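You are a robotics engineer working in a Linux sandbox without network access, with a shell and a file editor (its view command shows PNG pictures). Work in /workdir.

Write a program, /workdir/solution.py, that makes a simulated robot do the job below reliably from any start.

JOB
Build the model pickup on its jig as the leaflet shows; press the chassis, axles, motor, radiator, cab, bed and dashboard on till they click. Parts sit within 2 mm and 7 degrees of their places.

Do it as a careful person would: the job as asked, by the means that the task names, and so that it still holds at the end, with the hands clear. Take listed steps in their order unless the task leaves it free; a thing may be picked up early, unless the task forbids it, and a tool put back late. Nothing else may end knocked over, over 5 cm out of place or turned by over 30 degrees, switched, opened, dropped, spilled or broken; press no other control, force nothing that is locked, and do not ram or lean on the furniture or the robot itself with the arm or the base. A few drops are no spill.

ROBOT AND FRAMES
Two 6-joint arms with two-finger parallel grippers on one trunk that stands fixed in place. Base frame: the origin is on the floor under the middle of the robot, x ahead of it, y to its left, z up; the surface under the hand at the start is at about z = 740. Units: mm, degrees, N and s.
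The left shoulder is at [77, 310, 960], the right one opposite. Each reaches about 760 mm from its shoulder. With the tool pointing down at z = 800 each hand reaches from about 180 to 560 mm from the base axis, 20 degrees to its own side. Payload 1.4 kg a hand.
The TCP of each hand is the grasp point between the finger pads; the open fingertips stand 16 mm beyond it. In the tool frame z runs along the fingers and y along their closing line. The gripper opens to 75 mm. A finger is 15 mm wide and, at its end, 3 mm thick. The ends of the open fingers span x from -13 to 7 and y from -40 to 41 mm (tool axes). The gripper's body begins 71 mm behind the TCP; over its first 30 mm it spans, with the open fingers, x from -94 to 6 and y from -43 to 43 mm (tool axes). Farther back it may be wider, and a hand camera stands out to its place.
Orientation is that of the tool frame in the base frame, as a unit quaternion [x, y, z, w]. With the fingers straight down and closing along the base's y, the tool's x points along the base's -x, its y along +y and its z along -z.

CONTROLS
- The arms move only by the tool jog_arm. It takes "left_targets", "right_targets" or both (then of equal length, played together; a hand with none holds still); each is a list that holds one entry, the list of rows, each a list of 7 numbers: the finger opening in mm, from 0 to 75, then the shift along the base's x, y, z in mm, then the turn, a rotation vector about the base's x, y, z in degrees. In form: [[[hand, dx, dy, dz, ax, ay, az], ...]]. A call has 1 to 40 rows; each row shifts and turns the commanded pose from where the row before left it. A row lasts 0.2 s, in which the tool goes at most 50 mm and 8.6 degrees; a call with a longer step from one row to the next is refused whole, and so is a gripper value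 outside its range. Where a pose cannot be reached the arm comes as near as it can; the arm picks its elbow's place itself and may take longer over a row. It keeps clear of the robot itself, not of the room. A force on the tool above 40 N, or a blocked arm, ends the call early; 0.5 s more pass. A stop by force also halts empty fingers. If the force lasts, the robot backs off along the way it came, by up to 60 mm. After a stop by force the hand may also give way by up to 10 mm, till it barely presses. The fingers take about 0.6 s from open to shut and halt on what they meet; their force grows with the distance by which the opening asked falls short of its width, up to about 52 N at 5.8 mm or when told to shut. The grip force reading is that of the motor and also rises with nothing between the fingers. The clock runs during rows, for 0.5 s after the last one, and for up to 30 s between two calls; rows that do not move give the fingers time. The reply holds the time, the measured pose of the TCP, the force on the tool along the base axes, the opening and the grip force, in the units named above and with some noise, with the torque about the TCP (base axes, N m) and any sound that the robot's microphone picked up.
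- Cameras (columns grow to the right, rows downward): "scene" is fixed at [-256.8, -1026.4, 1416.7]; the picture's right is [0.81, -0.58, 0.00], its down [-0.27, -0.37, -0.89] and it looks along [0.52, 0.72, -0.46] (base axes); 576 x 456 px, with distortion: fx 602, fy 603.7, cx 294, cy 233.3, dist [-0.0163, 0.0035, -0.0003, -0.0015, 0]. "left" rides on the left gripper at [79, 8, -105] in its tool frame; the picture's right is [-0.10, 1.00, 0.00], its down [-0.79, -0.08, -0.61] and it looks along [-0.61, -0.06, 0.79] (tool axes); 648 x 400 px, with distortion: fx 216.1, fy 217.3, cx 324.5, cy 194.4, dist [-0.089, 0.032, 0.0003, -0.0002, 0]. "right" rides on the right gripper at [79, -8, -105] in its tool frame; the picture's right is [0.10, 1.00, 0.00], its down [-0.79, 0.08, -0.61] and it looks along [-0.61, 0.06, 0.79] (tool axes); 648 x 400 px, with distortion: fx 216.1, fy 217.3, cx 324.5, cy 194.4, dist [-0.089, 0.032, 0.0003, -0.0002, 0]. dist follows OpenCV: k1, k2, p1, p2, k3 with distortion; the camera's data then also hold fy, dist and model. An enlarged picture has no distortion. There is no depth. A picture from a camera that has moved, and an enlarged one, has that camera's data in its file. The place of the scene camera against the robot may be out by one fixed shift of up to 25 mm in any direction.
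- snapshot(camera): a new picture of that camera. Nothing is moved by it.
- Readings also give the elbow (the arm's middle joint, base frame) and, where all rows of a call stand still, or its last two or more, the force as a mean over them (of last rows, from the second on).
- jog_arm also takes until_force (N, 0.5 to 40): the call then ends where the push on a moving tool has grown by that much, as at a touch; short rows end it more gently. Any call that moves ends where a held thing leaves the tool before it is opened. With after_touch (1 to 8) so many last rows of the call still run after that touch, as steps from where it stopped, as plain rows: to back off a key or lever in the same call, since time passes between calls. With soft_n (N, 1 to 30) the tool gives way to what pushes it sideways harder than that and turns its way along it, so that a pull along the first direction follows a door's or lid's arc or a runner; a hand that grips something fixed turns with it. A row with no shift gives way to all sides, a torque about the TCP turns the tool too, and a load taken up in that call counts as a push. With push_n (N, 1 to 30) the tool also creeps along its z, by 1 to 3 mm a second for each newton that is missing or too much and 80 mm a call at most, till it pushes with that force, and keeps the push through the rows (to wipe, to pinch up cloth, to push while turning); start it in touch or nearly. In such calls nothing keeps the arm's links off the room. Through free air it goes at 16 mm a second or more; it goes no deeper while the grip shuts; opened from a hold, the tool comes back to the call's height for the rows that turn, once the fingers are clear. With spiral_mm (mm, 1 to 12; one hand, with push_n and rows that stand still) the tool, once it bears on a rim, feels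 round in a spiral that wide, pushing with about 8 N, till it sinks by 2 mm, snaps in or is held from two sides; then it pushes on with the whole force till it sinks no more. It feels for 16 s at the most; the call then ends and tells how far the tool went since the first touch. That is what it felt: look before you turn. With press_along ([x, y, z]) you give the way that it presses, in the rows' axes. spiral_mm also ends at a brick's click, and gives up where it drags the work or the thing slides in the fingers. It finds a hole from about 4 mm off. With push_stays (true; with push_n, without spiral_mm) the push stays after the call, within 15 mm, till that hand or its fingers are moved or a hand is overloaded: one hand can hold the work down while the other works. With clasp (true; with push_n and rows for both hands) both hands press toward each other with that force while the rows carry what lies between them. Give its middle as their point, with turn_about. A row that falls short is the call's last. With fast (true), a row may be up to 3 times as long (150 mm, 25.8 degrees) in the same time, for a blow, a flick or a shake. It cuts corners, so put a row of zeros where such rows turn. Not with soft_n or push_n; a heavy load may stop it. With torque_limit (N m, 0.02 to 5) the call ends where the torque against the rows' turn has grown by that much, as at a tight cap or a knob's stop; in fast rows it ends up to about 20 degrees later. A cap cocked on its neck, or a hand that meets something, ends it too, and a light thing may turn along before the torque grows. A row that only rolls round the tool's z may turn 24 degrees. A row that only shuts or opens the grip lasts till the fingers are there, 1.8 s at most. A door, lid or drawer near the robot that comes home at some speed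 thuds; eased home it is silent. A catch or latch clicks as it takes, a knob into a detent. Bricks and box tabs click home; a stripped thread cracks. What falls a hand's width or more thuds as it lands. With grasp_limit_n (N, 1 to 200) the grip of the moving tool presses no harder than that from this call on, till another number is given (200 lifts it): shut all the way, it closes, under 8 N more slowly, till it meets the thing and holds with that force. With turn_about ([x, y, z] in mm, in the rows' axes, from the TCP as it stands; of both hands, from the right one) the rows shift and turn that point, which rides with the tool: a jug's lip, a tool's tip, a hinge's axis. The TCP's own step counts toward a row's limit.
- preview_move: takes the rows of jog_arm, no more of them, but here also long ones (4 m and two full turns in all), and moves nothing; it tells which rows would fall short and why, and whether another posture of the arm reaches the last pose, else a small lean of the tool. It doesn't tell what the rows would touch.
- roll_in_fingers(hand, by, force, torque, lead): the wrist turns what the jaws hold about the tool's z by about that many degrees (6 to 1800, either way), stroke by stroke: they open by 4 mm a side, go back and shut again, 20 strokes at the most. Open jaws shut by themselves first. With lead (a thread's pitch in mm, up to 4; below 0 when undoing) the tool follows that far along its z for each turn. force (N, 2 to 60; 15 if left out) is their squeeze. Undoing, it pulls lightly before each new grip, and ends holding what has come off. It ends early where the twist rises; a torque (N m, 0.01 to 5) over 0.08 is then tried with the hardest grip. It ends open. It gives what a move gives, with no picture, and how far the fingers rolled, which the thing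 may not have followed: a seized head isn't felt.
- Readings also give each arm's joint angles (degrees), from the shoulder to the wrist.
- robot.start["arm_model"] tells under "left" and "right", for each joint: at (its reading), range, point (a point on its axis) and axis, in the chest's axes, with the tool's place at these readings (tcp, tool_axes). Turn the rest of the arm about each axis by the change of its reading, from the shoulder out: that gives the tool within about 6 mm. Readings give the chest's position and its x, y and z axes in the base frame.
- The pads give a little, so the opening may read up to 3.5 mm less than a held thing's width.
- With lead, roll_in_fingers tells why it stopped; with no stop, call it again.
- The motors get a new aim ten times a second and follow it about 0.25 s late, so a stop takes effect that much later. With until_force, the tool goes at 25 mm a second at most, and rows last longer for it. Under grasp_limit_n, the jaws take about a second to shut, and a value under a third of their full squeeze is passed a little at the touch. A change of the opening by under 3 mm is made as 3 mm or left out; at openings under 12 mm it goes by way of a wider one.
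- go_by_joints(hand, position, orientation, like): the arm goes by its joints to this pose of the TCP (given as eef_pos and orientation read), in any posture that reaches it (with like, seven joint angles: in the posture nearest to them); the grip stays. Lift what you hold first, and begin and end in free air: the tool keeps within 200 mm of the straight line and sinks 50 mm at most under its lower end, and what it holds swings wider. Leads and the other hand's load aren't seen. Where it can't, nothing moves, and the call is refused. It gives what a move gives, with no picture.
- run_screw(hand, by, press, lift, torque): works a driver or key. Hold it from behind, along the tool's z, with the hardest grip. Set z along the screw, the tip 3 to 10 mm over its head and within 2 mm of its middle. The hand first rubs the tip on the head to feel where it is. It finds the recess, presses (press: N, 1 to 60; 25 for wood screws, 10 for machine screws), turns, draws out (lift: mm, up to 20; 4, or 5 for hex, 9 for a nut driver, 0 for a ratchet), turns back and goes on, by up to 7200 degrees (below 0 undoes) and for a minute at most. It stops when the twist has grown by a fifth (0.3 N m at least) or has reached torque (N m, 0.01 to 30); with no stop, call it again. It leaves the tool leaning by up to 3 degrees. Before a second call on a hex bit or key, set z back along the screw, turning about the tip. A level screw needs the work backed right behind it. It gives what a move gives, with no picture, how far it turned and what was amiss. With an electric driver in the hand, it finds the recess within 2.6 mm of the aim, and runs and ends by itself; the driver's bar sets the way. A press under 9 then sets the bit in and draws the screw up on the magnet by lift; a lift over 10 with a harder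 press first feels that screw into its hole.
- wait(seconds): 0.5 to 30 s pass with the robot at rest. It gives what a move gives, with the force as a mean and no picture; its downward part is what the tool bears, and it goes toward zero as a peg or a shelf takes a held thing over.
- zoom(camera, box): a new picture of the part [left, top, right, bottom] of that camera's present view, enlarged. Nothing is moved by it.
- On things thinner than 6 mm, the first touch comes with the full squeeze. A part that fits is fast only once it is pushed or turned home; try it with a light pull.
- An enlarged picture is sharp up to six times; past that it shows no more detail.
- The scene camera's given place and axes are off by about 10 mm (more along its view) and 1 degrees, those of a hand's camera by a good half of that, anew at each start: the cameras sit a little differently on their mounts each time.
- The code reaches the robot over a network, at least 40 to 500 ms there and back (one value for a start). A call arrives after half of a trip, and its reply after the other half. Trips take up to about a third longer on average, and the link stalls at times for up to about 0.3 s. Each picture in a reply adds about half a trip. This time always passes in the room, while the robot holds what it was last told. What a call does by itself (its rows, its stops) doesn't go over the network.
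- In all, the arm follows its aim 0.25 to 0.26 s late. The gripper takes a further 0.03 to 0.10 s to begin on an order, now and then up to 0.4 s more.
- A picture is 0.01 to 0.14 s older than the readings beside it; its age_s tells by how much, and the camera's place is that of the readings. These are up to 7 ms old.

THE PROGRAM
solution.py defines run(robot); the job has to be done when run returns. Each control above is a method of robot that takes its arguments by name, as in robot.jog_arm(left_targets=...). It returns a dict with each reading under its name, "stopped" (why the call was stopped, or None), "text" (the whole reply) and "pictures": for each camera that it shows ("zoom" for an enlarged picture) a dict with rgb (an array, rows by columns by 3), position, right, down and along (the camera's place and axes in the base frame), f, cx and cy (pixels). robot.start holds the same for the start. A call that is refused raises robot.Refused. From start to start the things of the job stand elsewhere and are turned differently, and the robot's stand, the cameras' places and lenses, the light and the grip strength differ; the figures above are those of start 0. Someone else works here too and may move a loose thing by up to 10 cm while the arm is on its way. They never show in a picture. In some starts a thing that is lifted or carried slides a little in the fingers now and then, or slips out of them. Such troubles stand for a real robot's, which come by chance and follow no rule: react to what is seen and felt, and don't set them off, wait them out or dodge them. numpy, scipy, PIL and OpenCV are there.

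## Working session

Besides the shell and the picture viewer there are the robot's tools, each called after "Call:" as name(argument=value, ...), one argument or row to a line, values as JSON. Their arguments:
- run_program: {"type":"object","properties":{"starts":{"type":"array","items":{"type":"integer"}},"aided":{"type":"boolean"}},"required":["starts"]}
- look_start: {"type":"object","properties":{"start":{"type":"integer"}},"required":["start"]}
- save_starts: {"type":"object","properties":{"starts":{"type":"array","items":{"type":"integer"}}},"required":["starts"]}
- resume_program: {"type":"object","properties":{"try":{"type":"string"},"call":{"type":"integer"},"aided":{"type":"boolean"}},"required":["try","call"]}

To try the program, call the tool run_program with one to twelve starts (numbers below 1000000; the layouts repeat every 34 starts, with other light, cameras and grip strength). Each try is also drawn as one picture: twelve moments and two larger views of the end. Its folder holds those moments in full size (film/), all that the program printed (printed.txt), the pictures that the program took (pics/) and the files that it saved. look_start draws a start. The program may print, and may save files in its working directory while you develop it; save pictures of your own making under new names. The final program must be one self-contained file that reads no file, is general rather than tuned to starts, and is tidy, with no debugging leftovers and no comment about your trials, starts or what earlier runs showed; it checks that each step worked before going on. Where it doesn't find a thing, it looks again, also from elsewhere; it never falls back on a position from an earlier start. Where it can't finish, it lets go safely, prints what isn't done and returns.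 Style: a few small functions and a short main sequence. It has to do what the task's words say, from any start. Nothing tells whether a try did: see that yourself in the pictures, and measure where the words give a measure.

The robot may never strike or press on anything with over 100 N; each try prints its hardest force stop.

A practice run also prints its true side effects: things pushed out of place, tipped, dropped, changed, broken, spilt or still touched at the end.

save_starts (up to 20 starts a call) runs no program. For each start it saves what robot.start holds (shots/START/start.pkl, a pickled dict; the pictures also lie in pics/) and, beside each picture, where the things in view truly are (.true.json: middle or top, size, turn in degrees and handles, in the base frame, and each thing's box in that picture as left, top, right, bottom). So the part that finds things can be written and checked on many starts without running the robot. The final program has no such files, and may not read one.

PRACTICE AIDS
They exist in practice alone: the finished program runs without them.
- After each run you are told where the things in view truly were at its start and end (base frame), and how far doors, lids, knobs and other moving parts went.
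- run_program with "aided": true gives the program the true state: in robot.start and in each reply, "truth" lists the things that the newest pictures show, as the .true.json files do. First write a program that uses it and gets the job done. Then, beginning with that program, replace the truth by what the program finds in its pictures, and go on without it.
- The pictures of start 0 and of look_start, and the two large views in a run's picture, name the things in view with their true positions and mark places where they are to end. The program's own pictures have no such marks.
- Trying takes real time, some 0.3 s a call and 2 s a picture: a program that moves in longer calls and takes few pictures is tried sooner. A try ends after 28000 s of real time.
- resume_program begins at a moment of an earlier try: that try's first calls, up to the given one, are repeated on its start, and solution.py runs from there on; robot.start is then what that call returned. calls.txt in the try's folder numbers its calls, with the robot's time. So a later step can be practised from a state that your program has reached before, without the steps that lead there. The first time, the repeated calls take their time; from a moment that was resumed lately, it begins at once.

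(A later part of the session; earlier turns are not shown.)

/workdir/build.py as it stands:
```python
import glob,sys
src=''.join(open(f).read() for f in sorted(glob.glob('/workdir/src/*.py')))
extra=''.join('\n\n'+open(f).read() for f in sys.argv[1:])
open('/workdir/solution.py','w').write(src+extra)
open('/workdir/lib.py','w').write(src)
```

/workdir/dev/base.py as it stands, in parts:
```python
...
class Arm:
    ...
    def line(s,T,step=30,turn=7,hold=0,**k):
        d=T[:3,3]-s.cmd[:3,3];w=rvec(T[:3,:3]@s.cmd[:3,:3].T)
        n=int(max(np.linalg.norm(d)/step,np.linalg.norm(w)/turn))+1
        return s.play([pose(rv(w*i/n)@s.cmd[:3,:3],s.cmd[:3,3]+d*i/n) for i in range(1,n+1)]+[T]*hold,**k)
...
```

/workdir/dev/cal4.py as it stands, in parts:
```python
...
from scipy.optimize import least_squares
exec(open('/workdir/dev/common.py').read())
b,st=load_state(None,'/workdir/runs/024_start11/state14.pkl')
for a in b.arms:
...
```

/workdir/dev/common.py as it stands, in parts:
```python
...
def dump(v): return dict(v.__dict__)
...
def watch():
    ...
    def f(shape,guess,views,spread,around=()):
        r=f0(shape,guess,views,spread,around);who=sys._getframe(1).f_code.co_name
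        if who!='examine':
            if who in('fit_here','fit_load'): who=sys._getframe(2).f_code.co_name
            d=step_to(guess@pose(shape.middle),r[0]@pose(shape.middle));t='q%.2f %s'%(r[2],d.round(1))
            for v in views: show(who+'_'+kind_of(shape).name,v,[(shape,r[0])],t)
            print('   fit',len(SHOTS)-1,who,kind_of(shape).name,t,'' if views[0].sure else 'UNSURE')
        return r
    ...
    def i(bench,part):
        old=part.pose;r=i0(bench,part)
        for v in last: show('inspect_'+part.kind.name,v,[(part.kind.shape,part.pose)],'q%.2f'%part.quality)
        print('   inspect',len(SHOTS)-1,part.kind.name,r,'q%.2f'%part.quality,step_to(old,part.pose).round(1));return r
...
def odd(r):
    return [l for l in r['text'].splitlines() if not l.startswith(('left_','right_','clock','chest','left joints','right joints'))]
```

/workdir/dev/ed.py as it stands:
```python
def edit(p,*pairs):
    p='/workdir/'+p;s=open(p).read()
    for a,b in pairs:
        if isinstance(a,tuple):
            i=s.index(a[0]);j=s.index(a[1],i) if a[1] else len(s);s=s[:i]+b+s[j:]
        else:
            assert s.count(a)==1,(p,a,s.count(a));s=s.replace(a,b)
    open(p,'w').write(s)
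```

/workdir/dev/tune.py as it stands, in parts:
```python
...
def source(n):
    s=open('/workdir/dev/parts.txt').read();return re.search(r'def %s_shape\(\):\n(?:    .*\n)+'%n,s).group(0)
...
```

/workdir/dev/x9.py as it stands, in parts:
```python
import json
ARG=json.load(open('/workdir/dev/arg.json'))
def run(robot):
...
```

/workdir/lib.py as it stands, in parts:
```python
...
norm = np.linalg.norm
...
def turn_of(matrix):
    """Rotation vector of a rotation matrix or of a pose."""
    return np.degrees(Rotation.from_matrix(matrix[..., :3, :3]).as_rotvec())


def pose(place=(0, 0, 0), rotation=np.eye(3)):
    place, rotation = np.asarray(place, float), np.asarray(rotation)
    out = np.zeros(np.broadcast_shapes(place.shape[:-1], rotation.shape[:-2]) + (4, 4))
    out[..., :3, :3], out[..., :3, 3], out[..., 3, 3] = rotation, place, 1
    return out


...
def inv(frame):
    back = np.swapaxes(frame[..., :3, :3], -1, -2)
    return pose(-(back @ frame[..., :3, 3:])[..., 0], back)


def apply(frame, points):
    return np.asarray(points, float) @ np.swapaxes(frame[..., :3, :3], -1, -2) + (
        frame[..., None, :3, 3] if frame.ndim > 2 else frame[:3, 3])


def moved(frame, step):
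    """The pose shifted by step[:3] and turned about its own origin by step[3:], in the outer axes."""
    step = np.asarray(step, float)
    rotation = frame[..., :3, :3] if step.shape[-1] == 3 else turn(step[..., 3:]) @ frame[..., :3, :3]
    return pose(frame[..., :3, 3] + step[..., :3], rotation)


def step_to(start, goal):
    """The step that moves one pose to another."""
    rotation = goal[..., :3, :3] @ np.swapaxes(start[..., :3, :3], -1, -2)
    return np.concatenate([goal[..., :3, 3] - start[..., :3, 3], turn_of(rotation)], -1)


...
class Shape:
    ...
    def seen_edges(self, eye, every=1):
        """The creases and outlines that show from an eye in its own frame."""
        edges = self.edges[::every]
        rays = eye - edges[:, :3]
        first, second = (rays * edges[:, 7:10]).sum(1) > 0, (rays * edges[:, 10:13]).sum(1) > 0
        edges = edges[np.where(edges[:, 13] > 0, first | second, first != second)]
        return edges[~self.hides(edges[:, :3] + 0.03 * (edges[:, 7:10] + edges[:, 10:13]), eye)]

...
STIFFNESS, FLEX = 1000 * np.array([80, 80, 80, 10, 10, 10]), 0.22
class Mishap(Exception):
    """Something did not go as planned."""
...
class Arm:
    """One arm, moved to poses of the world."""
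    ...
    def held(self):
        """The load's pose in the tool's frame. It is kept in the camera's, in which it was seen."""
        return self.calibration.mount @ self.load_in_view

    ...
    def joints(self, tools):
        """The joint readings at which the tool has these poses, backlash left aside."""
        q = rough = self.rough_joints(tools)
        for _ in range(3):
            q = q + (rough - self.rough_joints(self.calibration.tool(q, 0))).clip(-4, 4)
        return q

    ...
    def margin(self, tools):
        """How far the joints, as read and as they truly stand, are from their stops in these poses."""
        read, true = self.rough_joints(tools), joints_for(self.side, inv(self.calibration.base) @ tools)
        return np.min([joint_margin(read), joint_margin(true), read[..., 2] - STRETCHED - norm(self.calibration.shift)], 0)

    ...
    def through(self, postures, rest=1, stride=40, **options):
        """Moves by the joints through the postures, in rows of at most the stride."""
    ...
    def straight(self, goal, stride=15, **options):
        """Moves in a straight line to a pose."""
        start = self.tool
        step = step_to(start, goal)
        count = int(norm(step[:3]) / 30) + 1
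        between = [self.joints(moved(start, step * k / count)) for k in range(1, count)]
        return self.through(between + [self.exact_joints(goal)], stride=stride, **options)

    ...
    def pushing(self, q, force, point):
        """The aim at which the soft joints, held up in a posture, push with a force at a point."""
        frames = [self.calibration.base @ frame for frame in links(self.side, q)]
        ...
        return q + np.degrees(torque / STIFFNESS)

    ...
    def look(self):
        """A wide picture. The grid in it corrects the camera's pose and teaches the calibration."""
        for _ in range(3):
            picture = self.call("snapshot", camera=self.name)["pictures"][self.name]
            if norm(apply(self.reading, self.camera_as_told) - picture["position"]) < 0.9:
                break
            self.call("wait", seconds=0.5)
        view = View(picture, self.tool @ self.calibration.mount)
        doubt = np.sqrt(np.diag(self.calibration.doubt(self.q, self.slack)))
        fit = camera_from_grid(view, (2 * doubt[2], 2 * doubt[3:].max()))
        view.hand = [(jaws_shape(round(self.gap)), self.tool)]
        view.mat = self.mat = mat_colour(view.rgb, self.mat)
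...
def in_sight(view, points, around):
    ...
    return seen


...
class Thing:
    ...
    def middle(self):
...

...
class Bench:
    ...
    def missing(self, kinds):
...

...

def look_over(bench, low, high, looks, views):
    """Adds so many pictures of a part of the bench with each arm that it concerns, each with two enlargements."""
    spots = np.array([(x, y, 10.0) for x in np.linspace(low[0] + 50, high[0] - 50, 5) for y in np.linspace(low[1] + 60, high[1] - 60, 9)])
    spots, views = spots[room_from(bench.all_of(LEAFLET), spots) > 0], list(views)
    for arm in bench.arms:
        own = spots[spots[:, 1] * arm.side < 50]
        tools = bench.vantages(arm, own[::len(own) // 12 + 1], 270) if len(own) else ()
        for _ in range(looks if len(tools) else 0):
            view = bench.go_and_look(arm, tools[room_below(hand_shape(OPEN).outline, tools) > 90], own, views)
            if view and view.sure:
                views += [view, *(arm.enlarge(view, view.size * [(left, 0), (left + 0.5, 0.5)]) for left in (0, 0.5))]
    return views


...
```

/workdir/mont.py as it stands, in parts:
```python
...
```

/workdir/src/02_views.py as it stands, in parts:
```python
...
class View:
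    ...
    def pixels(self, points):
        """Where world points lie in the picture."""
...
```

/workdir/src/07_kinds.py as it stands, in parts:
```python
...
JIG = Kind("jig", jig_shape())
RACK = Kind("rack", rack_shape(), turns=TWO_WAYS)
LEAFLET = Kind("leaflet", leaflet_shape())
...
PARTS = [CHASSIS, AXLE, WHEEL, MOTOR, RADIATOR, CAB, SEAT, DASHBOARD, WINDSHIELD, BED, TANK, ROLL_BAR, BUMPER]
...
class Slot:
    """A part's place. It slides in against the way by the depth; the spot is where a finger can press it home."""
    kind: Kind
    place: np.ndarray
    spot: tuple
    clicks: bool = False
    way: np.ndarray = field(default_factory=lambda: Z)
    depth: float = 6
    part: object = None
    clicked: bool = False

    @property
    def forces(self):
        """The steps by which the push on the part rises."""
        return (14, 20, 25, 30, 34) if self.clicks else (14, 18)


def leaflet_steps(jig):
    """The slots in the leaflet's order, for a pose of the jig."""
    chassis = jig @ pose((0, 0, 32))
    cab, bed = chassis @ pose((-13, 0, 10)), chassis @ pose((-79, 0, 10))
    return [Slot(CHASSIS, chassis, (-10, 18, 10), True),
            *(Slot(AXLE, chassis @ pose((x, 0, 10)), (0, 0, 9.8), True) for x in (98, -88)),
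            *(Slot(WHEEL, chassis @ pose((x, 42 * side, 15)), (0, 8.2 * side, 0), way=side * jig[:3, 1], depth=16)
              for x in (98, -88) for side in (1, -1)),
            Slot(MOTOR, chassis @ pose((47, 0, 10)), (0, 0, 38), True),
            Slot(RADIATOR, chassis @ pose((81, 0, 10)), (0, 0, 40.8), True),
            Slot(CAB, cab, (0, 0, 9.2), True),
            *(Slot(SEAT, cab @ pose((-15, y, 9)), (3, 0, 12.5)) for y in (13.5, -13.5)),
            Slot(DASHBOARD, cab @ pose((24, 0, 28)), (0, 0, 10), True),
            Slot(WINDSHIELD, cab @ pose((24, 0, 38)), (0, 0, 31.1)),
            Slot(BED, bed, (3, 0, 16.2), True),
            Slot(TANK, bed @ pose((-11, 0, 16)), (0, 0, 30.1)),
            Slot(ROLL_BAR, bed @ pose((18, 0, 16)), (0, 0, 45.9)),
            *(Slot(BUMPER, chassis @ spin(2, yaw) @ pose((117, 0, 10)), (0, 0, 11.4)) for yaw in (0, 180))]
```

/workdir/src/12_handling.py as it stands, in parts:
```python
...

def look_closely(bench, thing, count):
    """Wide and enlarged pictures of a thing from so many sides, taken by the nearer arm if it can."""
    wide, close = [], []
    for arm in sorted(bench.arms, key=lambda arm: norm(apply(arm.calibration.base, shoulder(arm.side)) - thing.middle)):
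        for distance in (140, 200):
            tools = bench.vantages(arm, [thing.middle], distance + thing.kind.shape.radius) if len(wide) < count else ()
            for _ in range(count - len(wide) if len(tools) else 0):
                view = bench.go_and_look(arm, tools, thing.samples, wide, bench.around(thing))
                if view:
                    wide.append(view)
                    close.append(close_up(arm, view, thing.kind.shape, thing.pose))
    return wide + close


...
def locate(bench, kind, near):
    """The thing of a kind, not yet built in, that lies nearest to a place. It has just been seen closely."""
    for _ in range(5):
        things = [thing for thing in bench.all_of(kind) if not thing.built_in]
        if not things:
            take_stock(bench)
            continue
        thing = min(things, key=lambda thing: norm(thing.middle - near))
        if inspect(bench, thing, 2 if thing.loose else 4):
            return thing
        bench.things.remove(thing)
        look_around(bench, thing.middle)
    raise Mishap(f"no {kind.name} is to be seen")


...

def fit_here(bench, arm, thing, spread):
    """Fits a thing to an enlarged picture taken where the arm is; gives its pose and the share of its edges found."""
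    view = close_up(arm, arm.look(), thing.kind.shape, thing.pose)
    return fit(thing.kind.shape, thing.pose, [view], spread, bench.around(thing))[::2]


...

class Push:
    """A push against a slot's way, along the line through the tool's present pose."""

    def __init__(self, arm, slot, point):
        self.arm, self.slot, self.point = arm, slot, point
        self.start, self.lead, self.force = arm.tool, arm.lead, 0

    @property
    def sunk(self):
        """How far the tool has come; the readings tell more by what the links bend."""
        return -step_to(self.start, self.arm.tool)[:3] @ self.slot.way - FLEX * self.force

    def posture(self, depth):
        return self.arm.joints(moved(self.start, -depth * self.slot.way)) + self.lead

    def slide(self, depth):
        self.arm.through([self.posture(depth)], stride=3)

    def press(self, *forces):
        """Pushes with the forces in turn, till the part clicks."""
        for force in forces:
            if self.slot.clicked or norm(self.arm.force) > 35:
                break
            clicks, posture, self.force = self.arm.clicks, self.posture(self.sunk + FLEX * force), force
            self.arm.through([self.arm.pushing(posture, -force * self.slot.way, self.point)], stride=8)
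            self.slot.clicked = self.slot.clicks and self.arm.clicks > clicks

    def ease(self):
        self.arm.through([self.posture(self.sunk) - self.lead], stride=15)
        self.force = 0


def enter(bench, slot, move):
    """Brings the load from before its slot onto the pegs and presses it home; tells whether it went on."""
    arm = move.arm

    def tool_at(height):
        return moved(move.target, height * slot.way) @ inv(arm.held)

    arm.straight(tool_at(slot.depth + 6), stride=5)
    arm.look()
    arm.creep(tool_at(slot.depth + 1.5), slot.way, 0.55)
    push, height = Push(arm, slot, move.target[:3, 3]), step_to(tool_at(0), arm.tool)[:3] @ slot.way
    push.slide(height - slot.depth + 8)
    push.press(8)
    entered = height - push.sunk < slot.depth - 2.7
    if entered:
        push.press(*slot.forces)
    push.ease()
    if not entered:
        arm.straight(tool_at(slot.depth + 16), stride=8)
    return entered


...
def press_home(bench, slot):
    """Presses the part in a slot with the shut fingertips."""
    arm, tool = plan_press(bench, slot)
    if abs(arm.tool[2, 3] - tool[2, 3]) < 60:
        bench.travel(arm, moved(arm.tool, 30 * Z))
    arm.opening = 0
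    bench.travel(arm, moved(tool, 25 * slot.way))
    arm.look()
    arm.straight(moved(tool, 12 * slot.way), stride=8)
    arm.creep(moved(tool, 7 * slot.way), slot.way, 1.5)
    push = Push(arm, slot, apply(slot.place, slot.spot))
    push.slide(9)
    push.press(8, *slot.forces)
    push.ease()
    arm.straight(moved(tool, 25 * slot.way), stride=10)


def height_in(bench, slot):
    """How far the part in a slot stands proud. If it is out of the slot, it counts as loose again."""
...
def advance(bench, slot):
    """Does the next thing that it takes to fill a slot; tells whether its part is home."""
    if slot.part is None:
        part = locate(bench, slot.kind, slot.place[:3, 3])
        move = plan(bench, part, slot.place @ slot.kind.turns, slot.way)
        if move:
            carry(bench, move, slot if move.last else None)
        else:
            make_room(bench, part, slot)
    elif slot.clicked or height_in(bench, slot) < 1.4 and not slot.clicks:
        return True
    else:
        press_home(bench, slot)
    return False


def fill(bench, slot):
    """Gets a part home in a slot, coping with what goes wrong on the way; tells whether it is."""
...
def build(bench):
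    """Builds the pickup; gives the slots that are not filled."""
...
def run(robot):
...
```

```bash
cd /workdir && python - <<'EOF'
import sys;sys.path.insert(0,'/workdir/dev')
from ed import edit
edit('src/12_handling.py',
(('class Push:','def enter('),'''class Push:
    """A push against a slot's way, along the line through the tool's present pose."""

    def __init__(self, arm, slot, point):
        self.arm, self.slot, self.point = arm, slot, point
        self.start, self.lead, self.clicks, self.force = arm.tool, arm.lead, arm.clicks, 0

    @property
    def sunk(self):
        """How far the tool has come; the readings tell more by what the links bend."""
        return -step_to(self.start, self.arm.tool)[:3] @ self.slot.way - FLEX * self.force

    def aim(self, depth, force=0, stride=8):
        """Aims so that the tool, held up at a depth, pushes with a force."""
        posture = self.arm.joints(moved(self.start, -(depth + FLEX * force) * self.slot.way)) + self.lead
        self.arm.through([self.arm.pushing(posture, -force * self.slot.way, self.point)], stride=stride)
        self.force = force
        self.slot.clicked |= self.slot.clicks and self.arm.clicks > self.clicks

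    def press(self, *forces):
        """Pushes with the forces in turn, till the part clicks."""
        for force in forces:
            if not self.slot.clicked and norm(self.arm.force) < 35:
                self.aim(self.sunk, force)

    def ease(self):
        self.lead = 0
        self.aim(self.sunk, stride=15)


'''),
('push.slide(height - slot.depth + 8)','push.aim(height - slot.depth + 8, stride=3)'),
('push.slide(9)','push.aim(9, stride=3)'),
('''    push.ease()
    arm.straight(moved(tool, 25 * slot.way), stride=10)
''','''    push.ease()
    slot.presses += 1
    arm.straight(moved(tool, 25 * slot.way), stride=10)
'''),
('''    elif slot.clicked or height_in(bench, slot) < 1.4 and not slot.clicks:''','''    elif slot.clicked or height_in(bench, slot) < 1.4 and (not slot.clicks or slot.presses >= 3):'''))
edit('src/07_kinds.py',('''    clicked: bool = False
''','''    clicked: bool = False
    presses: int = 0
'''))
EOF
cat > dev/pk.py <<'EOF'
import pickle
G={}
def make(name): return G[name].__new__(G[name])
class P(pickle.Pickler):
    def persistent_id(s,o):
        n=type(o).__name__
        if n=='Kind': return 'kind:'+o.name
        if n in('Spy','Robot'): return 'robot'
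    def reducer_override(s,o):
        n=type(o).__name__
        if n in('Thing','Slot','Arm','Calibration','Bench','Move','View'):
            d={k:v for k,v in o.__dict__.items() if k not in('tones','odds')}
            if n=='View': d['hand']=[];d['hand_']=[(float(2*sh.solids[0].corners[:,1].min()),f) for sh,f in o.hand]
            if n=='Arm': d['reply']={k:v for k,v in o.reply.items() if k!='pictures'}
            return make,(n,),d
        return NotImplemented
def save(name,o):
    with open(name,'wb') as f: P(f).dump(o)
def load(name,g,robot=None):
    G.update(g)
    class U(pickle.Unpickler):
        def persistent_load(s,i): return robot if i=='robot' else [k for k in G.values() if type(k).__name__=='Kind' and k.name==i[5:]][0]
    return U(open(name,'rb')).load()
def hands(views):
    for v in views: v.hand=[(G['jaws_shape'](round(g)),f) for g,f in v.hand_]
    return views
EOF
cat > dev/h.py <<'EOF'
import sys,time,json,traceback,os
sys.path.insert(0,'/workdir/dev')
import pk
np.set_printoptions(precision=1,suppress=True,linewidth=250)
ARG=json.load(open('/workdir/dev/arg.json'))
def LOG(*a):
    with open('log.txt','a') as f: print(*a,file=f)
def odd(r): return [l for l in r['text'].splitlines() if not l.startswith(('left_','right_','clock','chest','left joints','right joints'))]
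class Spy:
    def __init__(s,robot): s.r=robot;s.start=robot.start;s.Refused=robot.Refused;s.n=0;s.clock=0
    def __getattr__(s,k):
        f=getattr(s.r,k)
        def g(*a,**kw):
            s.n+=1
            try: r=f(*a,**kw)
            except s.Refused as e: LOG('  !! refused',s.n,k,str(e)[:200]);raise
            s.clock=r.get('clock',s.clock)
            o=[l for l in odd(r) if k not in('snapshot','zoom') or 'heard' in l]
            if o and o!=['heard: snap']: LOG('  !!',s.n,k,sys._getframe(4).f_code.co_name,' | '.join(o)[:330])
            return r
        return g
def overlay(view,things,gamma=0.75,col=(0,255,0)):
    im=(255*(view.rgb[...,::-1]/255)**gamma).astype(np.uint8).copy()
    for k,(shape,frame) in enumerate(things):
        e=shape.seen_edges(apply(inv(frame),view.camera[:3,3]));P=apply(frame,e[:,:3])
        ok=in_sight(view,P,[t for j,t in enumerate(things) if j!=k]);T=e[:,4:7]@frame[:3,:3].T*e[:,3:4]*0.22
        for a,b in zip(view.pixels(P-T)[ok],view.pixels(P+T)[ok]):
            cv2.line(im,tuple((a*16).round().astype(int).tolist()),tuple((b*16).round().astype(int).tolist()),col,1,cv2.LINE_AA,4)
    return np.ascontiguousarray(im[::-1,::-1])
SHOTS=[0]
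def show(tag,views,things,text='',keep=None):
    os.makedirs('o',exist_ok=True);name='%03d_%s'%(SHOTS[0],tag.replace(' ','_'));SHOTS[0]+=1
    for k,view in enumerate(views):
        im=overlay(view,things)
        for c,w in(((0,0,0),3),((0,255,255),1)): cv2.putText(im,name+' '+text,(3,14),0,.5,c,w)
        cv2.imwrite('o/%s_%d.jpg'%(name,k),im)
    pk.save('o/'+name+'.pkl',(views,[f for _,f in things],keep));return SHOTS[0]-1
def kind_of(shape): return [k for k in [JIG,RACK,LEAFLET]+PARTS if k.shape is shape][0]
def describe(T): return '%d/%d'%(round(np.degrees(np.arctan2(-T[1,0],-T[0,0]))),round(np.degrees(np.arccos(-T[2,2].clip(-1,1)))))
def wrap(name,owner=None):
    def deco(f):
        old=getattr(owner,name) if owner else globals()[name]
        def new(*a,**k): return f(old,*a,**k)
        setattr(owner,name,new) if owner else globals().__setitem__(name,new)
    return deco
LAST={}
def caller(skip=('new','_','fit_here','<genexpr>')):
    f=sys._getframe(1)
    while f.f_code.co_name in skip: f=f.f_back
    return f.f_code.co_name
@wrap('fit')
def _(old,shape,guess,views,spread,around=()):
    r=old(shape,guess,views,spread,around);who=caller()
    if who!='examine':
        d=step_to(guess@pose(shape.middle),r[0]@pose(shape.middle));t='q%.2f %s'%(r[2],d.round(1))
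        n=show(who+'_'+kind_of(shape).name,views,[(shape,r[0])],t,(guess,spread,[(kind_of(s),f) for s,f in around]));LOG('    fit',n,who,t,'' if views[0].sure else 'UNSURE')
    return r
@wrap('look_closely')
def _(old,*a): LAST['close']=old(*a);return LAST['close']
@wrap('look_over')
def _(old,*a): LAST['over']=old(*a);return LAST['over']
@wrap('inspect')
def _(old,bench,part,*a):
    was=part.pose;t=time.time();r=old(bench,part,*a);V=LAST['close']
    n=show('inspect_'+part.kind.name,V[len(V)//2:],[(part.kind.shape,part.pose)],'q%.2f'%part.quality,(V,bench.things,bench.things.index(part),was))
    LOG('  inspect',n,part.kind.name,r,'q%.2f'%part.quality,part.middle,'up%.2f'%part.pose[2,2],step_to(was,part.pose).round(1),'%d views %.0fs'%(len(V)//2,time.time()-t),'' if all(v.sure for v in V) else 'UNSURE');return r
def stock(old,bench,*a):
    t=time.time();was=list(bench.things);old(bench,*a);SHOTS[0]+=1;pk.save('stock%03d.pkl'%SHOTS[0],(LAST['over'],bench,was))
    LOG('  stock',SHOTS[0],old.__name__,'%.0fs'%(time.time()-t),'missing',[k.name for k in bench.missing(PARTS)],'clutter',len(bench.clutter),'; '.join('%s q%d (%d,%d)%s'%(t.kind.name,100*t.quality,*t.middle[:2],'' if t.pose[2,2]>.99 else ' up%.2f'%t.pose[2,2]) for t in bench.things if t not in was))
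wrap('take_stock')(stock);wrap('look_around')(stock)
@wrap('plan')
def _(old,bench,part,*a):
    t=time.time();m=old(bench,part,*a)
    LOG('  plan',part.kind.name,'NONE' if m is None else '%s w%.1f o%s %s>%s %s m%.0f,%.0f'%(m.arm.name,m.width,[round(o-m.width) for o in m.openings],describe(m.source@m.grip),describe(m.target@m.grip),'last' if m.last else 'regrip %s'%m.target[:2,3],m.arm.margin(m.source@m.grip),m.arm.margin(m.target@m.grip)),'%.1fs'%(time.time()-t));return m
@wrap('creep',Arm)
def _(old,a,goal,way,tol):
    n=a.robot.n;r=old(a,goal,way,tol);LOG('    creep',caller(),a.robot.n-n,step_to(goal,a.tool)[:3],r);return r
@wrap('aim',Push)
def _(old,p,depth,force=0,**k):
    old(p,depth,force,**k);LAST.setdefault('push',[]).append('F%d:%.1f/%.0f%s'%(force,p.sunk,p.arm.force@p.slot.way,'*'*p.slot.clicked))
@wrap('ease',Push)
def _(old,p): old(p);LOG('    push',caller(),p.arm.robot.n,' '.join(LAST.pop('push')),step_to(p.start,p.arm.tool))
@wrap('pick')
def _(old,b,m): old(b,m);LOG('    picked',m.arm.robot.n,'gap',m.arm.gap,'held',step_to(pose(),m.arm.held@m.grip))
@wrap('advance')
def _(old,b,slot):
    a=b.arms[0];pk.save('s%04d.pkl'%a.robot.n,(b,LAST['slots'],a.robot.n,SHOTS[0]))
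    try: return old(b,slot)
    except Mishap as e: LOG('  MISHAP',a.robot.n,e,[f.name for f in traceback.extract_tb(e.__traceback__) if f.name not in('_','new')][1:]);raise
@wrap('fill')
def _(old,b,slot):
    a=b.arms[0];k=LAST['slots'].index(slot)
    if k>ARG.get('last',99): raise Mishap('dev stop')
    if not slot.clicked: LOG('STEP',k,slot.kind.name,'call',a.robot.n,'clock %.0f real %.0f'%(a.robot.clock,time.time()-LAST['t']))
    return old(b,slot)
@wrap('leaflet_steps')
def _(old,jig): LAST['slots']=old(jig);LOG('jig',jig[:3,3],turn_of(jig));return LAST['slots']
@wrap('run')
def _(old,robot):
    robot=Spy(robot);LAST['t']=time.time()
    if not ARG.get('state'): old(robot)
    else:
        b,slots,robot.n,SHOTS[0]=pk.load('/workdir/runs/'+ARG['state'],globals(),robot);LAST['slots']=slots
        try: print(all(fill(b,s) for s in slots if not s.part or s is [t for t in slots if t.part][-1]) and ARG.get('final') and [fill(b,s) for s in slots])
        except Mishap as e: print(e)
    LOG('END call',robot.n,'clock %.0f real %.0f'%(robot.clock,time.time()-LAST['t']))
EOF
echo '{}' > dev/arg.json; python build.py dev/h.py
```

```text
(no output)
```

Call:
run_program(
  starts=[11],
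)

```text
start 11: the program ran to its end; ended at 1425 s after 1163 calls; force stops 0; side effects: tr jig was pushed out of place; picture: runs/029_start11/film.png
truly, at the start (base frame, mm): chrome truck bumper middle [282.0, 311.0, 754.0], turned 118.0 degrees; whitewall wheel middle [384.0, 311.0, 773.0], turned -90.0 degrees; whitewall wheel middle [430.0, 311.0, 773.0], turned -90.0 degrees; chrome truck bumper middle [302.0, 177.0, 754.0], turned -106.0 degrees; whitewall wheel middle [476.0, 311.0, 773.0], turned -90.0 degrees; whitewall wheel middle [522.0, 311.0, 773.0], turned -90.0 degrees; tan bucket seat middle [249.0, -246.0, 763.0], turned -165.0 degrees; tan bucket seat middle [521.0, 39.0, 763.0], turned -59.0 degrees; chrome windshield middle [398.0, -224.0, 761.0], turned -111.0 degrees; chrome roll bar middle [254.0, -293.0, 769.0], turned 125.0 degrees; white fuel tank middle [319.0, -311.0, 760.0], turned 2.0 degrees; black chassis middle [323.0, 10.0, 754.0], turned -90.0 degrees; gray axle middle [372.0, -28.0, 751.0], turned -176.0 degrees; gray axle middle [472.0, 175.0, 751.0], turned 14.0 degrees; yellow truck motor middle [383.0, 205.0, 765.0], turned -90.0 degrees; chrome radiator shell middle [264.0, 28.0, 753.0], turned -141.0 degrees
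truly, at the end (base frame, mm): 
wheel: it is not in its place
wheel: it is not in its place
wheel: it is not in its place
wheel: it is not in its place
wheel: it is not in its place
wheel: it is not in its place
wheel: it is not in its place
Not built in: wheel, wheel, wheel, wheel, motor, radiator, cab, seat, seat, dashboard, windshield, bed, tank, roll bar, bumper, bumper.
```

```bash
cd /workdir && head -90 runs/029_start11/log.txt | cut -c1-260
```

```text
  stock 1 take_stock 76s missing [] clutter 6818 jig q75 (215,0); rack q63 (215,299); chassis q74 (85,0); axle q76 (134,-37); axle q80 (234,165); wheel q70 (283,301); wheel q71 (238,301); wheel q73 (192,300); wheel q74 (146,301); motor q63 (145,194); radiator 
  inspect 1 jig True q0.79 [215.2  -0.1  18.9] up1.00 [-0.1 -0.2 -0.3 -0.1  0.3 -0.2] 4 views 22s 
jig [215.1  -0.1  -0.2] [ 0.2  0.1 90. ]
STEP 0 chassis call 162 clock 198 real 125
  inspect 2 chassis True q0.82 [85.3  0.8  8.2] up1.00 [ 0.3  0.4  0.2  0.1 -0.  -0. ] 2 views 7s 
  plan chassis left w43.6 o[8, 14] -90/10>-90/10 last m55,29 1.0s
    fit 3 pick q0.79 [-0.  -0.6 -0.   0.   0.  -0.1] 
    creep pick 2 [ 0.3 -0.6  0.9] True
    fit 4 see_load q0.76 [ 0.5 -0.1  0.  -0.   0.1  0.3] 
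    fit 5 see_load q0.76 [ 0.5 -0.1 -0.  -0.   0.1  0.2] 
    picked 193 gap 43.1 held [ 1.1  0.5  0.5  0.  -0.  -0.3]
    fit 6 see_load q0.81 [ 0.  -0.2 -0.2 -0.2 -0.   0. ] 
    fit 7 see_load q0.81 [ 0.1 -0.2 -0.3 -0.2 -0.1  0. ] 
    creep enter 1 [-0.4  0.1  0.2] True
    push enter 214 F0:5.6/3 F8:5.2/9 F14:5.2/14 F20:5.9/20* F0:7.1/-2* [-0.   0.1 -7.1 -0.1 -0.1 -0. ]
STEP 1 axle call 216 clock 259 real 162
  inspect 8 axle True q0.71 [234.5 165.3   4.9] up1.00 [   0.5    0.2   -0.2    2.5    0.2 -179.9] 2 views 8s 
  plan axle left w11.8 o[14, 5] -76/10>0/10 last m49,42 1.1s
    fit 9 pick q0.74 [ 0.1 -0.1 -0.  -0.1  0.2  0.3] 
    creep pick 1 [-0.2  0.4 -0.6] True
    fit 10 see_load q0.69 [ 0.6 -0.1  0.1 -0.   0.3 -0.1] 
    fit 11 see_load q0.70 [ 0.7 -0.7 -0.7 -0.5  0.5 -0.2] 
    picked 252 gap 11.2 held [-0.4  0.7 -0.6  0.3 -0.   0.1]
    fit 12 see_load q0.69 [-0.2 -0.1  0.3  0.   0.1 -0.2] 
    fit 13 see_load q0.69 [-0.3 -0.1  0.4  0.   0.3 -0.2] 
    creep enter 6 [ 0.2 -0.2  1.2] True
    push enter 267 F0:7.5/4 F8:6.8/10 F14:7.0/14* F0:8.1/0* [-0.4  1.1 -8.1  0.1 -0.3  0. ]
STEP 2 axle call 269 clock 320 real 195
  inspect 14 axle True q0.64 [134.2 -37.8   5.1] up1.00 [-0.3  0.1 -0.2  0.2  1.1  0.1] 2 views 8s 
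  plan axle right w11.8 o[14, 5] 94/10>0/10 last m52,42 1.0s
    fit 15 pick q0.64 [-0.2 -0.1  0.   0.2 -0.1 -0.1] 
    creep pick 1 [-0.6 -0.  -0.1] True
    fit 16 see_load q0.60 [-0.2 -0.1 -0.1 -0.2  0.1 -0.1] 
    fit 17 see_load q0.60 [-0.1 -0.6  0.4 -0.6  0.1 -0.1] 
    picked 290 gap 11.2 held [-0.   0.2 -0.  -0.1  0.3  0.1]
    fit 18 see_load q0.65 [ 0.1 -0.1 -0.2  0.  -0.1 -0. ] 
    fit 19 see_load q0.65 [ 0.1 -0.1 -0.2  0.4 -0.1 -0. ] 
    creep enter 6 [-0.1 -0.2 -1.8] True
    push enter 305 F0:4.2/1 F8:4.4/7 F14:5.7/14* F0:5.3/-2* [-0.3  0.2 -5.3  0.2 -0.1 -0.1]
STEP 3 wheel call 307 clock 374 real 224
  inspect 20 wheel True q0.76 [192.4 301.4  27.3] up1.00 [ 0.3  0.6  0.7 -0.2  0.2 -0.4] 2 views 8s 
  plan wheel left w46.0 o[14, 14] 0/0>0/0 last m42,34 0.6s
    fit 21 pick q0.83 [-0.   0.2  0.2 -0.  -0.1  0.3] 
    creep pick 4 [ 0.1 -0.7 -0.8] True
    fit 22 see_load q0.82 [-0.7  0.5  0.1  0.   0.1 -0.2] 
    fit 23 see_load q0.82 [-0.9  0.6  0.4 -0.  -0.1 -0.2] 
    picked 332 gap 44.8 held [ 0.4  0.6 -1.2 -0.  -0.1  0.2]
    fit 24 see_load q0.84 [-0.2  0.   0.3  0.  -2.6 -0. ] 
    fit 25 see_load q0.84 [-0.2  0.   0.3  0.  -2.6 -0.1] 
    creep enter 1 [ 0.1 -0.3 -0.1] True
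    push enter 343 F0:3.7/4 F8:17.0/5 F14:51.6/10 F18:105.7/20 F0:104.4/8 [104.4   5.1   0.7   1.5  -0.8  -6. ]
    fit 26 height_in q0.26 [-2.9 -0.  -0.   0.  -0.7  0. ] 
    fit 27 height_in q0.23 [-8.9 -0.1 -2.3  0.  -3.5  1.5] 
  MISHAP 369 it is not in its place ['height_in']
  inspect 28 wheel False q0.76 [164.4  97.8  44.7] up1.00 [0. 0. 0. 0. 0. 0.] 2 views 7s 
  stock 30 look_around 31s missing ['wheel'] clutter 6818 
  inspect 30 wheel True q0.75 [145.  300.1  27.4] up1.00 [-1.6 -0.9  0.4  0.   1.1  0.6] 2 views 9s 
  plan wheel left w46.0 o[14, 14] 0/1>0/0 last m48,34 0.4s
    fit 31 pick q0.82 [ 0.2  0.2  0.1 -0.  -0.6  0.3] 
    creep pick 1 [-0.7 -0.2  0.2] True
    fit 32 see_load q0.84 [-0.1  0.4  0.2  0.  -0.1 -0.1] 
    fit 33 see_load q0.84 [-0.2  0.5  0.4  0.  -0.3 -0.1] 
    picked 470 gap 44.8 held [-0.8  0.4 -0.3 -0.  -0.4  0.1]
    fit 34 see_load q0.86 [-0.1 -0.   0.2 -0.  -0.  -0. ] 
    fit 35 see_load q0.86 [-0.2 -0.   0.2 -0.  -0.  -0. ] 
    creep enter 1 [-0.6 -0.4 -0. ] True
  !! 480 jog_arm aim stops so far: 1 | stopped in row 15 (left hand): the arm was blocked; the commanded pose is now the measured one
  !! 481 jog_arm aim stops so far: 1
    push enter 481 F0:9.7/3 F8:66.2/0 F14:107.4/10 F18:165.7/2 F0:124.8/-0 [124.8  18.2  -9.6   0.8  -2.3   0.2]
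  !! 482 jog_arm let_go stops so far: 1
  !! 483 jog_arm straight stops so far: 1
    fit 36 height_in qnan [0. 0. 0. 0. 0. 0.] 
  !! 486 jog_arm <genexpr> stops so far: 1
  !! 487 go_by_joints go_and_look stops so far: 1
  !! 488 jog_arm go_and_look stops so far: 1
  !! 491 jog_arm <genexpr> stops so far: 1
  !! 494 jog_arm <genexpr> stops so far: 1
  !! 496 wait look_closely stops so far: 1
  !! 498 wait look_closely stops so far: 1
  !! 500 wait look_closely stops so far: 1
    fit 37 height_in q0.14 [-7.5 -0.3  1.3 -0.1  0.7 -1.3] 
  MISHAP 501 it is not in its place ['height_in']
  !! 502 jog_arm <genexpr> stops so far: 1
  !! 504 wait look_closely stops so far: 1
  !! 506 wait look_closely stops so far: 1
  !! 508 wait look_closely stops so far: 1
  !! 510 jog_arm <genexpr> stops so far: 1
  inspect 38 wheel False q0.75 [165.8  97.6  48.3] up1.00 [0. 0. 0. 0. 0. 0.] 2 views 5s 
  !! 513 jog_arm <genexpr> stops so far: 1
  !! 514 jog_arm <genexpr> stops so far: 1
```

View /workdir/runs/029_start11/film.png

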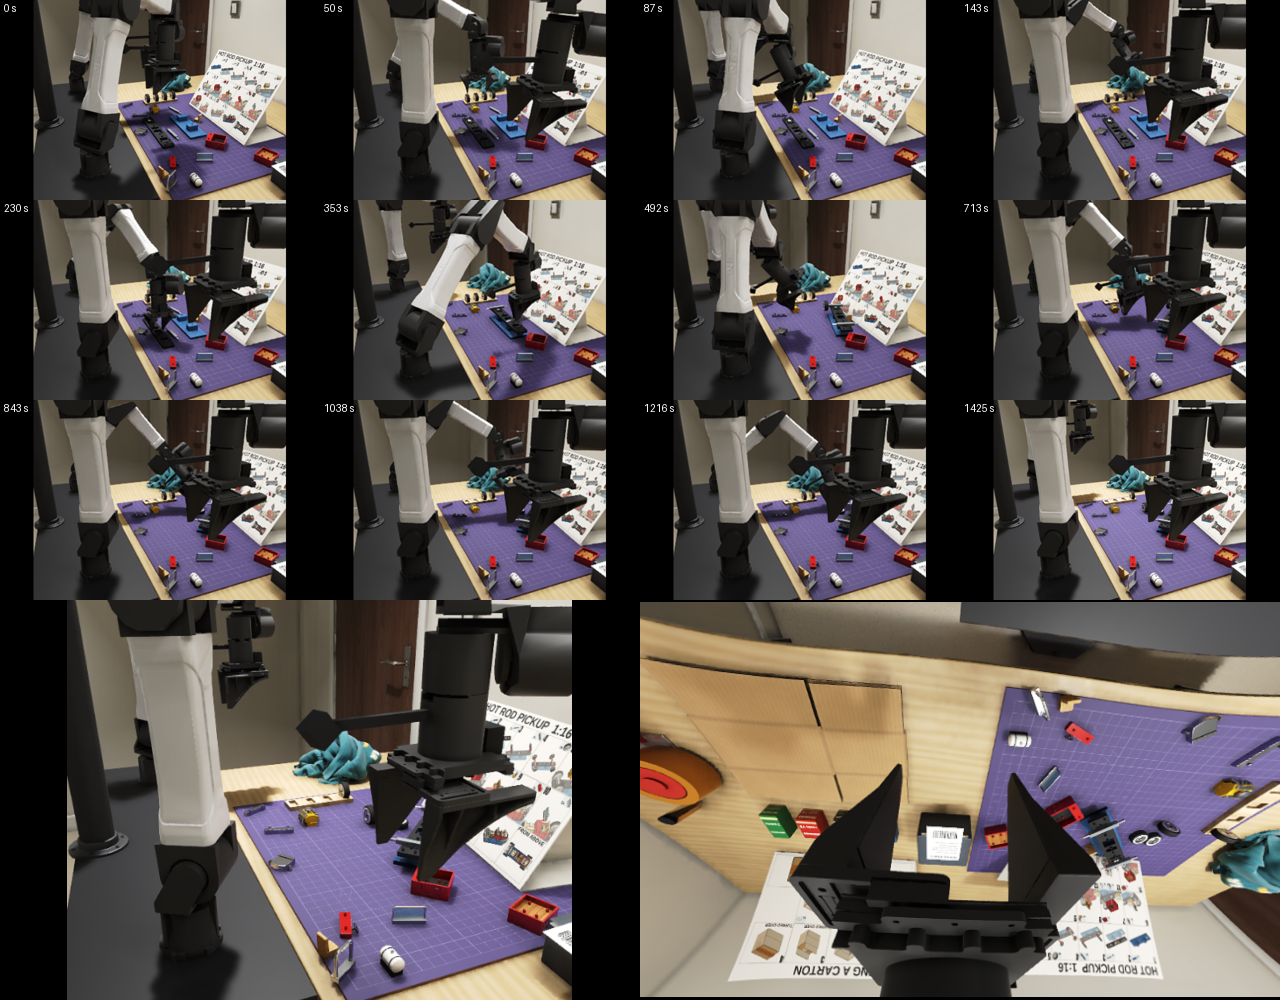

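```bash
cd /workdir && grep -n -A9 "def pushing" runs/023_start11/solution.py; grep -n -A32 "^def mount" runs/023_start11/solution.py | tail -18; grep -A14 "STEP 3" runs/023_start11/printed.txt | tail -9| cut -c1-140; grep -B4 "pressed False" runs/023_start11/printed.txt | grep -v creep | cut -c1-140; python mont.py m.png 3 0.66 runs/029_start11/o/024*0.jpg runs/029_start11/o/026*0.jpg runs/029_start11/o/027*_[01].jpg runs/029_start11/o/028*jpg
```

```text
795:    def pushing(self, q, force, point):
796-        """The aim at which the soft joints, held up in a posture, push with a force at a point."""
797-        frames = [self.calibration.base @ frame for frame in links(self.side, q)]
798-        levers = point - np.array([frame[:3, 3] for frame in frames[:6]])
799-        return q + np.degrees((np.cross(levers, force) * self.calibration.axes(frames)).sum(1) / STIFFNESS)
800-
801-    def grip(self, opening, rows=4):
802-        self.opening = opening
803-        return self.play([self.aim] * rows)
804-
1780-    lead, inside = arm.lead + arm.exact_joints(tool_at(0)) - arm.joints(tool_at(0)), tool_at(slot.depth - 8)
1781-    for radius in (0, 2, 3.5, 5):
1782-        circle = [*ring(0 * Z, way, radius, 10)] * (radius > 0) + [0 * Z]
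1783-        arm.through([arm.joints(moved(inside, aside)) + lead for aside in circle], stride=3)
1784-        print("   in", radius, step_to(tool_at(0), arm.tool), arm.force)
1785-        if height() < slot.depth - 3.2:
1786-            break
1787-    if slot.depth > 8:
1788-        arm.through([arm.joints(tool_at(-2)) + lead], stride=3)
1789-        print("   deeper", step_to(tool_at(0), arm.tool), arm.force)
1790-    clicked = press(arm, 34 if slot.clicks else 8, way, move.target[:3, 3])
1791-    arm.look()
1792-    print("   pressed", clicked, step_to(tool_at(0), arm.tool), arm.force)
1793-    let_go(arm, move.openings[1])
1794-    part.pose, part.loose = move.target, False
1795-    fit_here(bench, arm, part, doubt(1, 1, 1, 1, 1, 1))
1796-    return True
1797-
   fit 23 pick wheel q0.84 [-0.4  0.4  0.   0.  -0.2 -0.1] 
   gap 44.8 held [ 0.3  0.4  0.6 -0.  -0.1  0.1]
   fit 24 mount wheel q0.84 [-0.2  0.   0.3  0.   0.1 -0. ] 
      creep [ 0.28  0.66 -0.47]
      creep [-0.96 -0.02 -0.09]
   in 0 [-14.64   0.81  -0.05   0.1    1.5   -0.11] [-4.2  0.8  0.4]
   in 2 [-11.37   0.8    0.61  -0.13   1.06  -0.1 ] [-1.7  0.3  1.3]
   deeper [-2.82  0.48  0.1  -0.12  1.08 -0.22] [-8.3  4.   1.1]
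   pressed False [-1.42  0.67  0.96 -0.09  0.93 -0.22] [-7.9  3.9 -0.2]
   in 0 [-14.64   0.81  -0.05   0.1    1.5   -0.11] [-4.2  0.8  0.4]
   in 2 [-11.37   0.8    0.61  -0.13   1.06  -0.1 ] [-1.7  0.3  1.3]
   deeper [-2.82  0.48  0.1  -0.12  1.08 -0.22] [-8.3  4.   1.1]
   pressed False [-1.42  0.67  0.96 -0.09  0.93 -0.22] [-7.9  3.9 -0.2]
--
   in 2 [13.88  0.53  2.31 -0.39 -1.25  0.54] [ 0.7 -0.1 -1. ]
   in 3.5 [13.34  0.25  1.64 -0.4  -1.36  0.45] [ 0.5  0.  -0.9]
   in 5 [12.95  0.15  1.05 -0.39 -1.36  0.35] [-0.2  1.  -1.6]
   deeper [ 3.35  0.05  0.65 -0.39 -1.18  0.35] [ 4.  -1.8 -1.3]
   pressed False [-0.46  0.11  0.47 -0.59 -0.09  0.2 ] [-0.7  0.4 -0.2]
--
   in 0 [-12.     0.45   0.73   0.45   0.53  -0.23] [-3.2  2.   0.5]
   deeper [ 0.27  0.23  0.24  0.35  0.22 -0.3 ] [-3.1  2.1 -0.5]
   pressed False [ 0.56  0.01  0.29  0.22  0.23 -0.48] [ 1.2 -1.5  0.5]
--
   in 0 [ 9.58  0.44  0.3  -0.16 -0.13  0.11] [ 4.3 -1.9  0. ]
   deeper [-0.5   0.26  0.46 -0.13 -0.27  0.03] [ 3.4 -3.  -1.2]
   pressed False [ 0.7   0.35  0.43 -0.07 -0.26  0.1 ] [-10.4   6.9   1. ]
```

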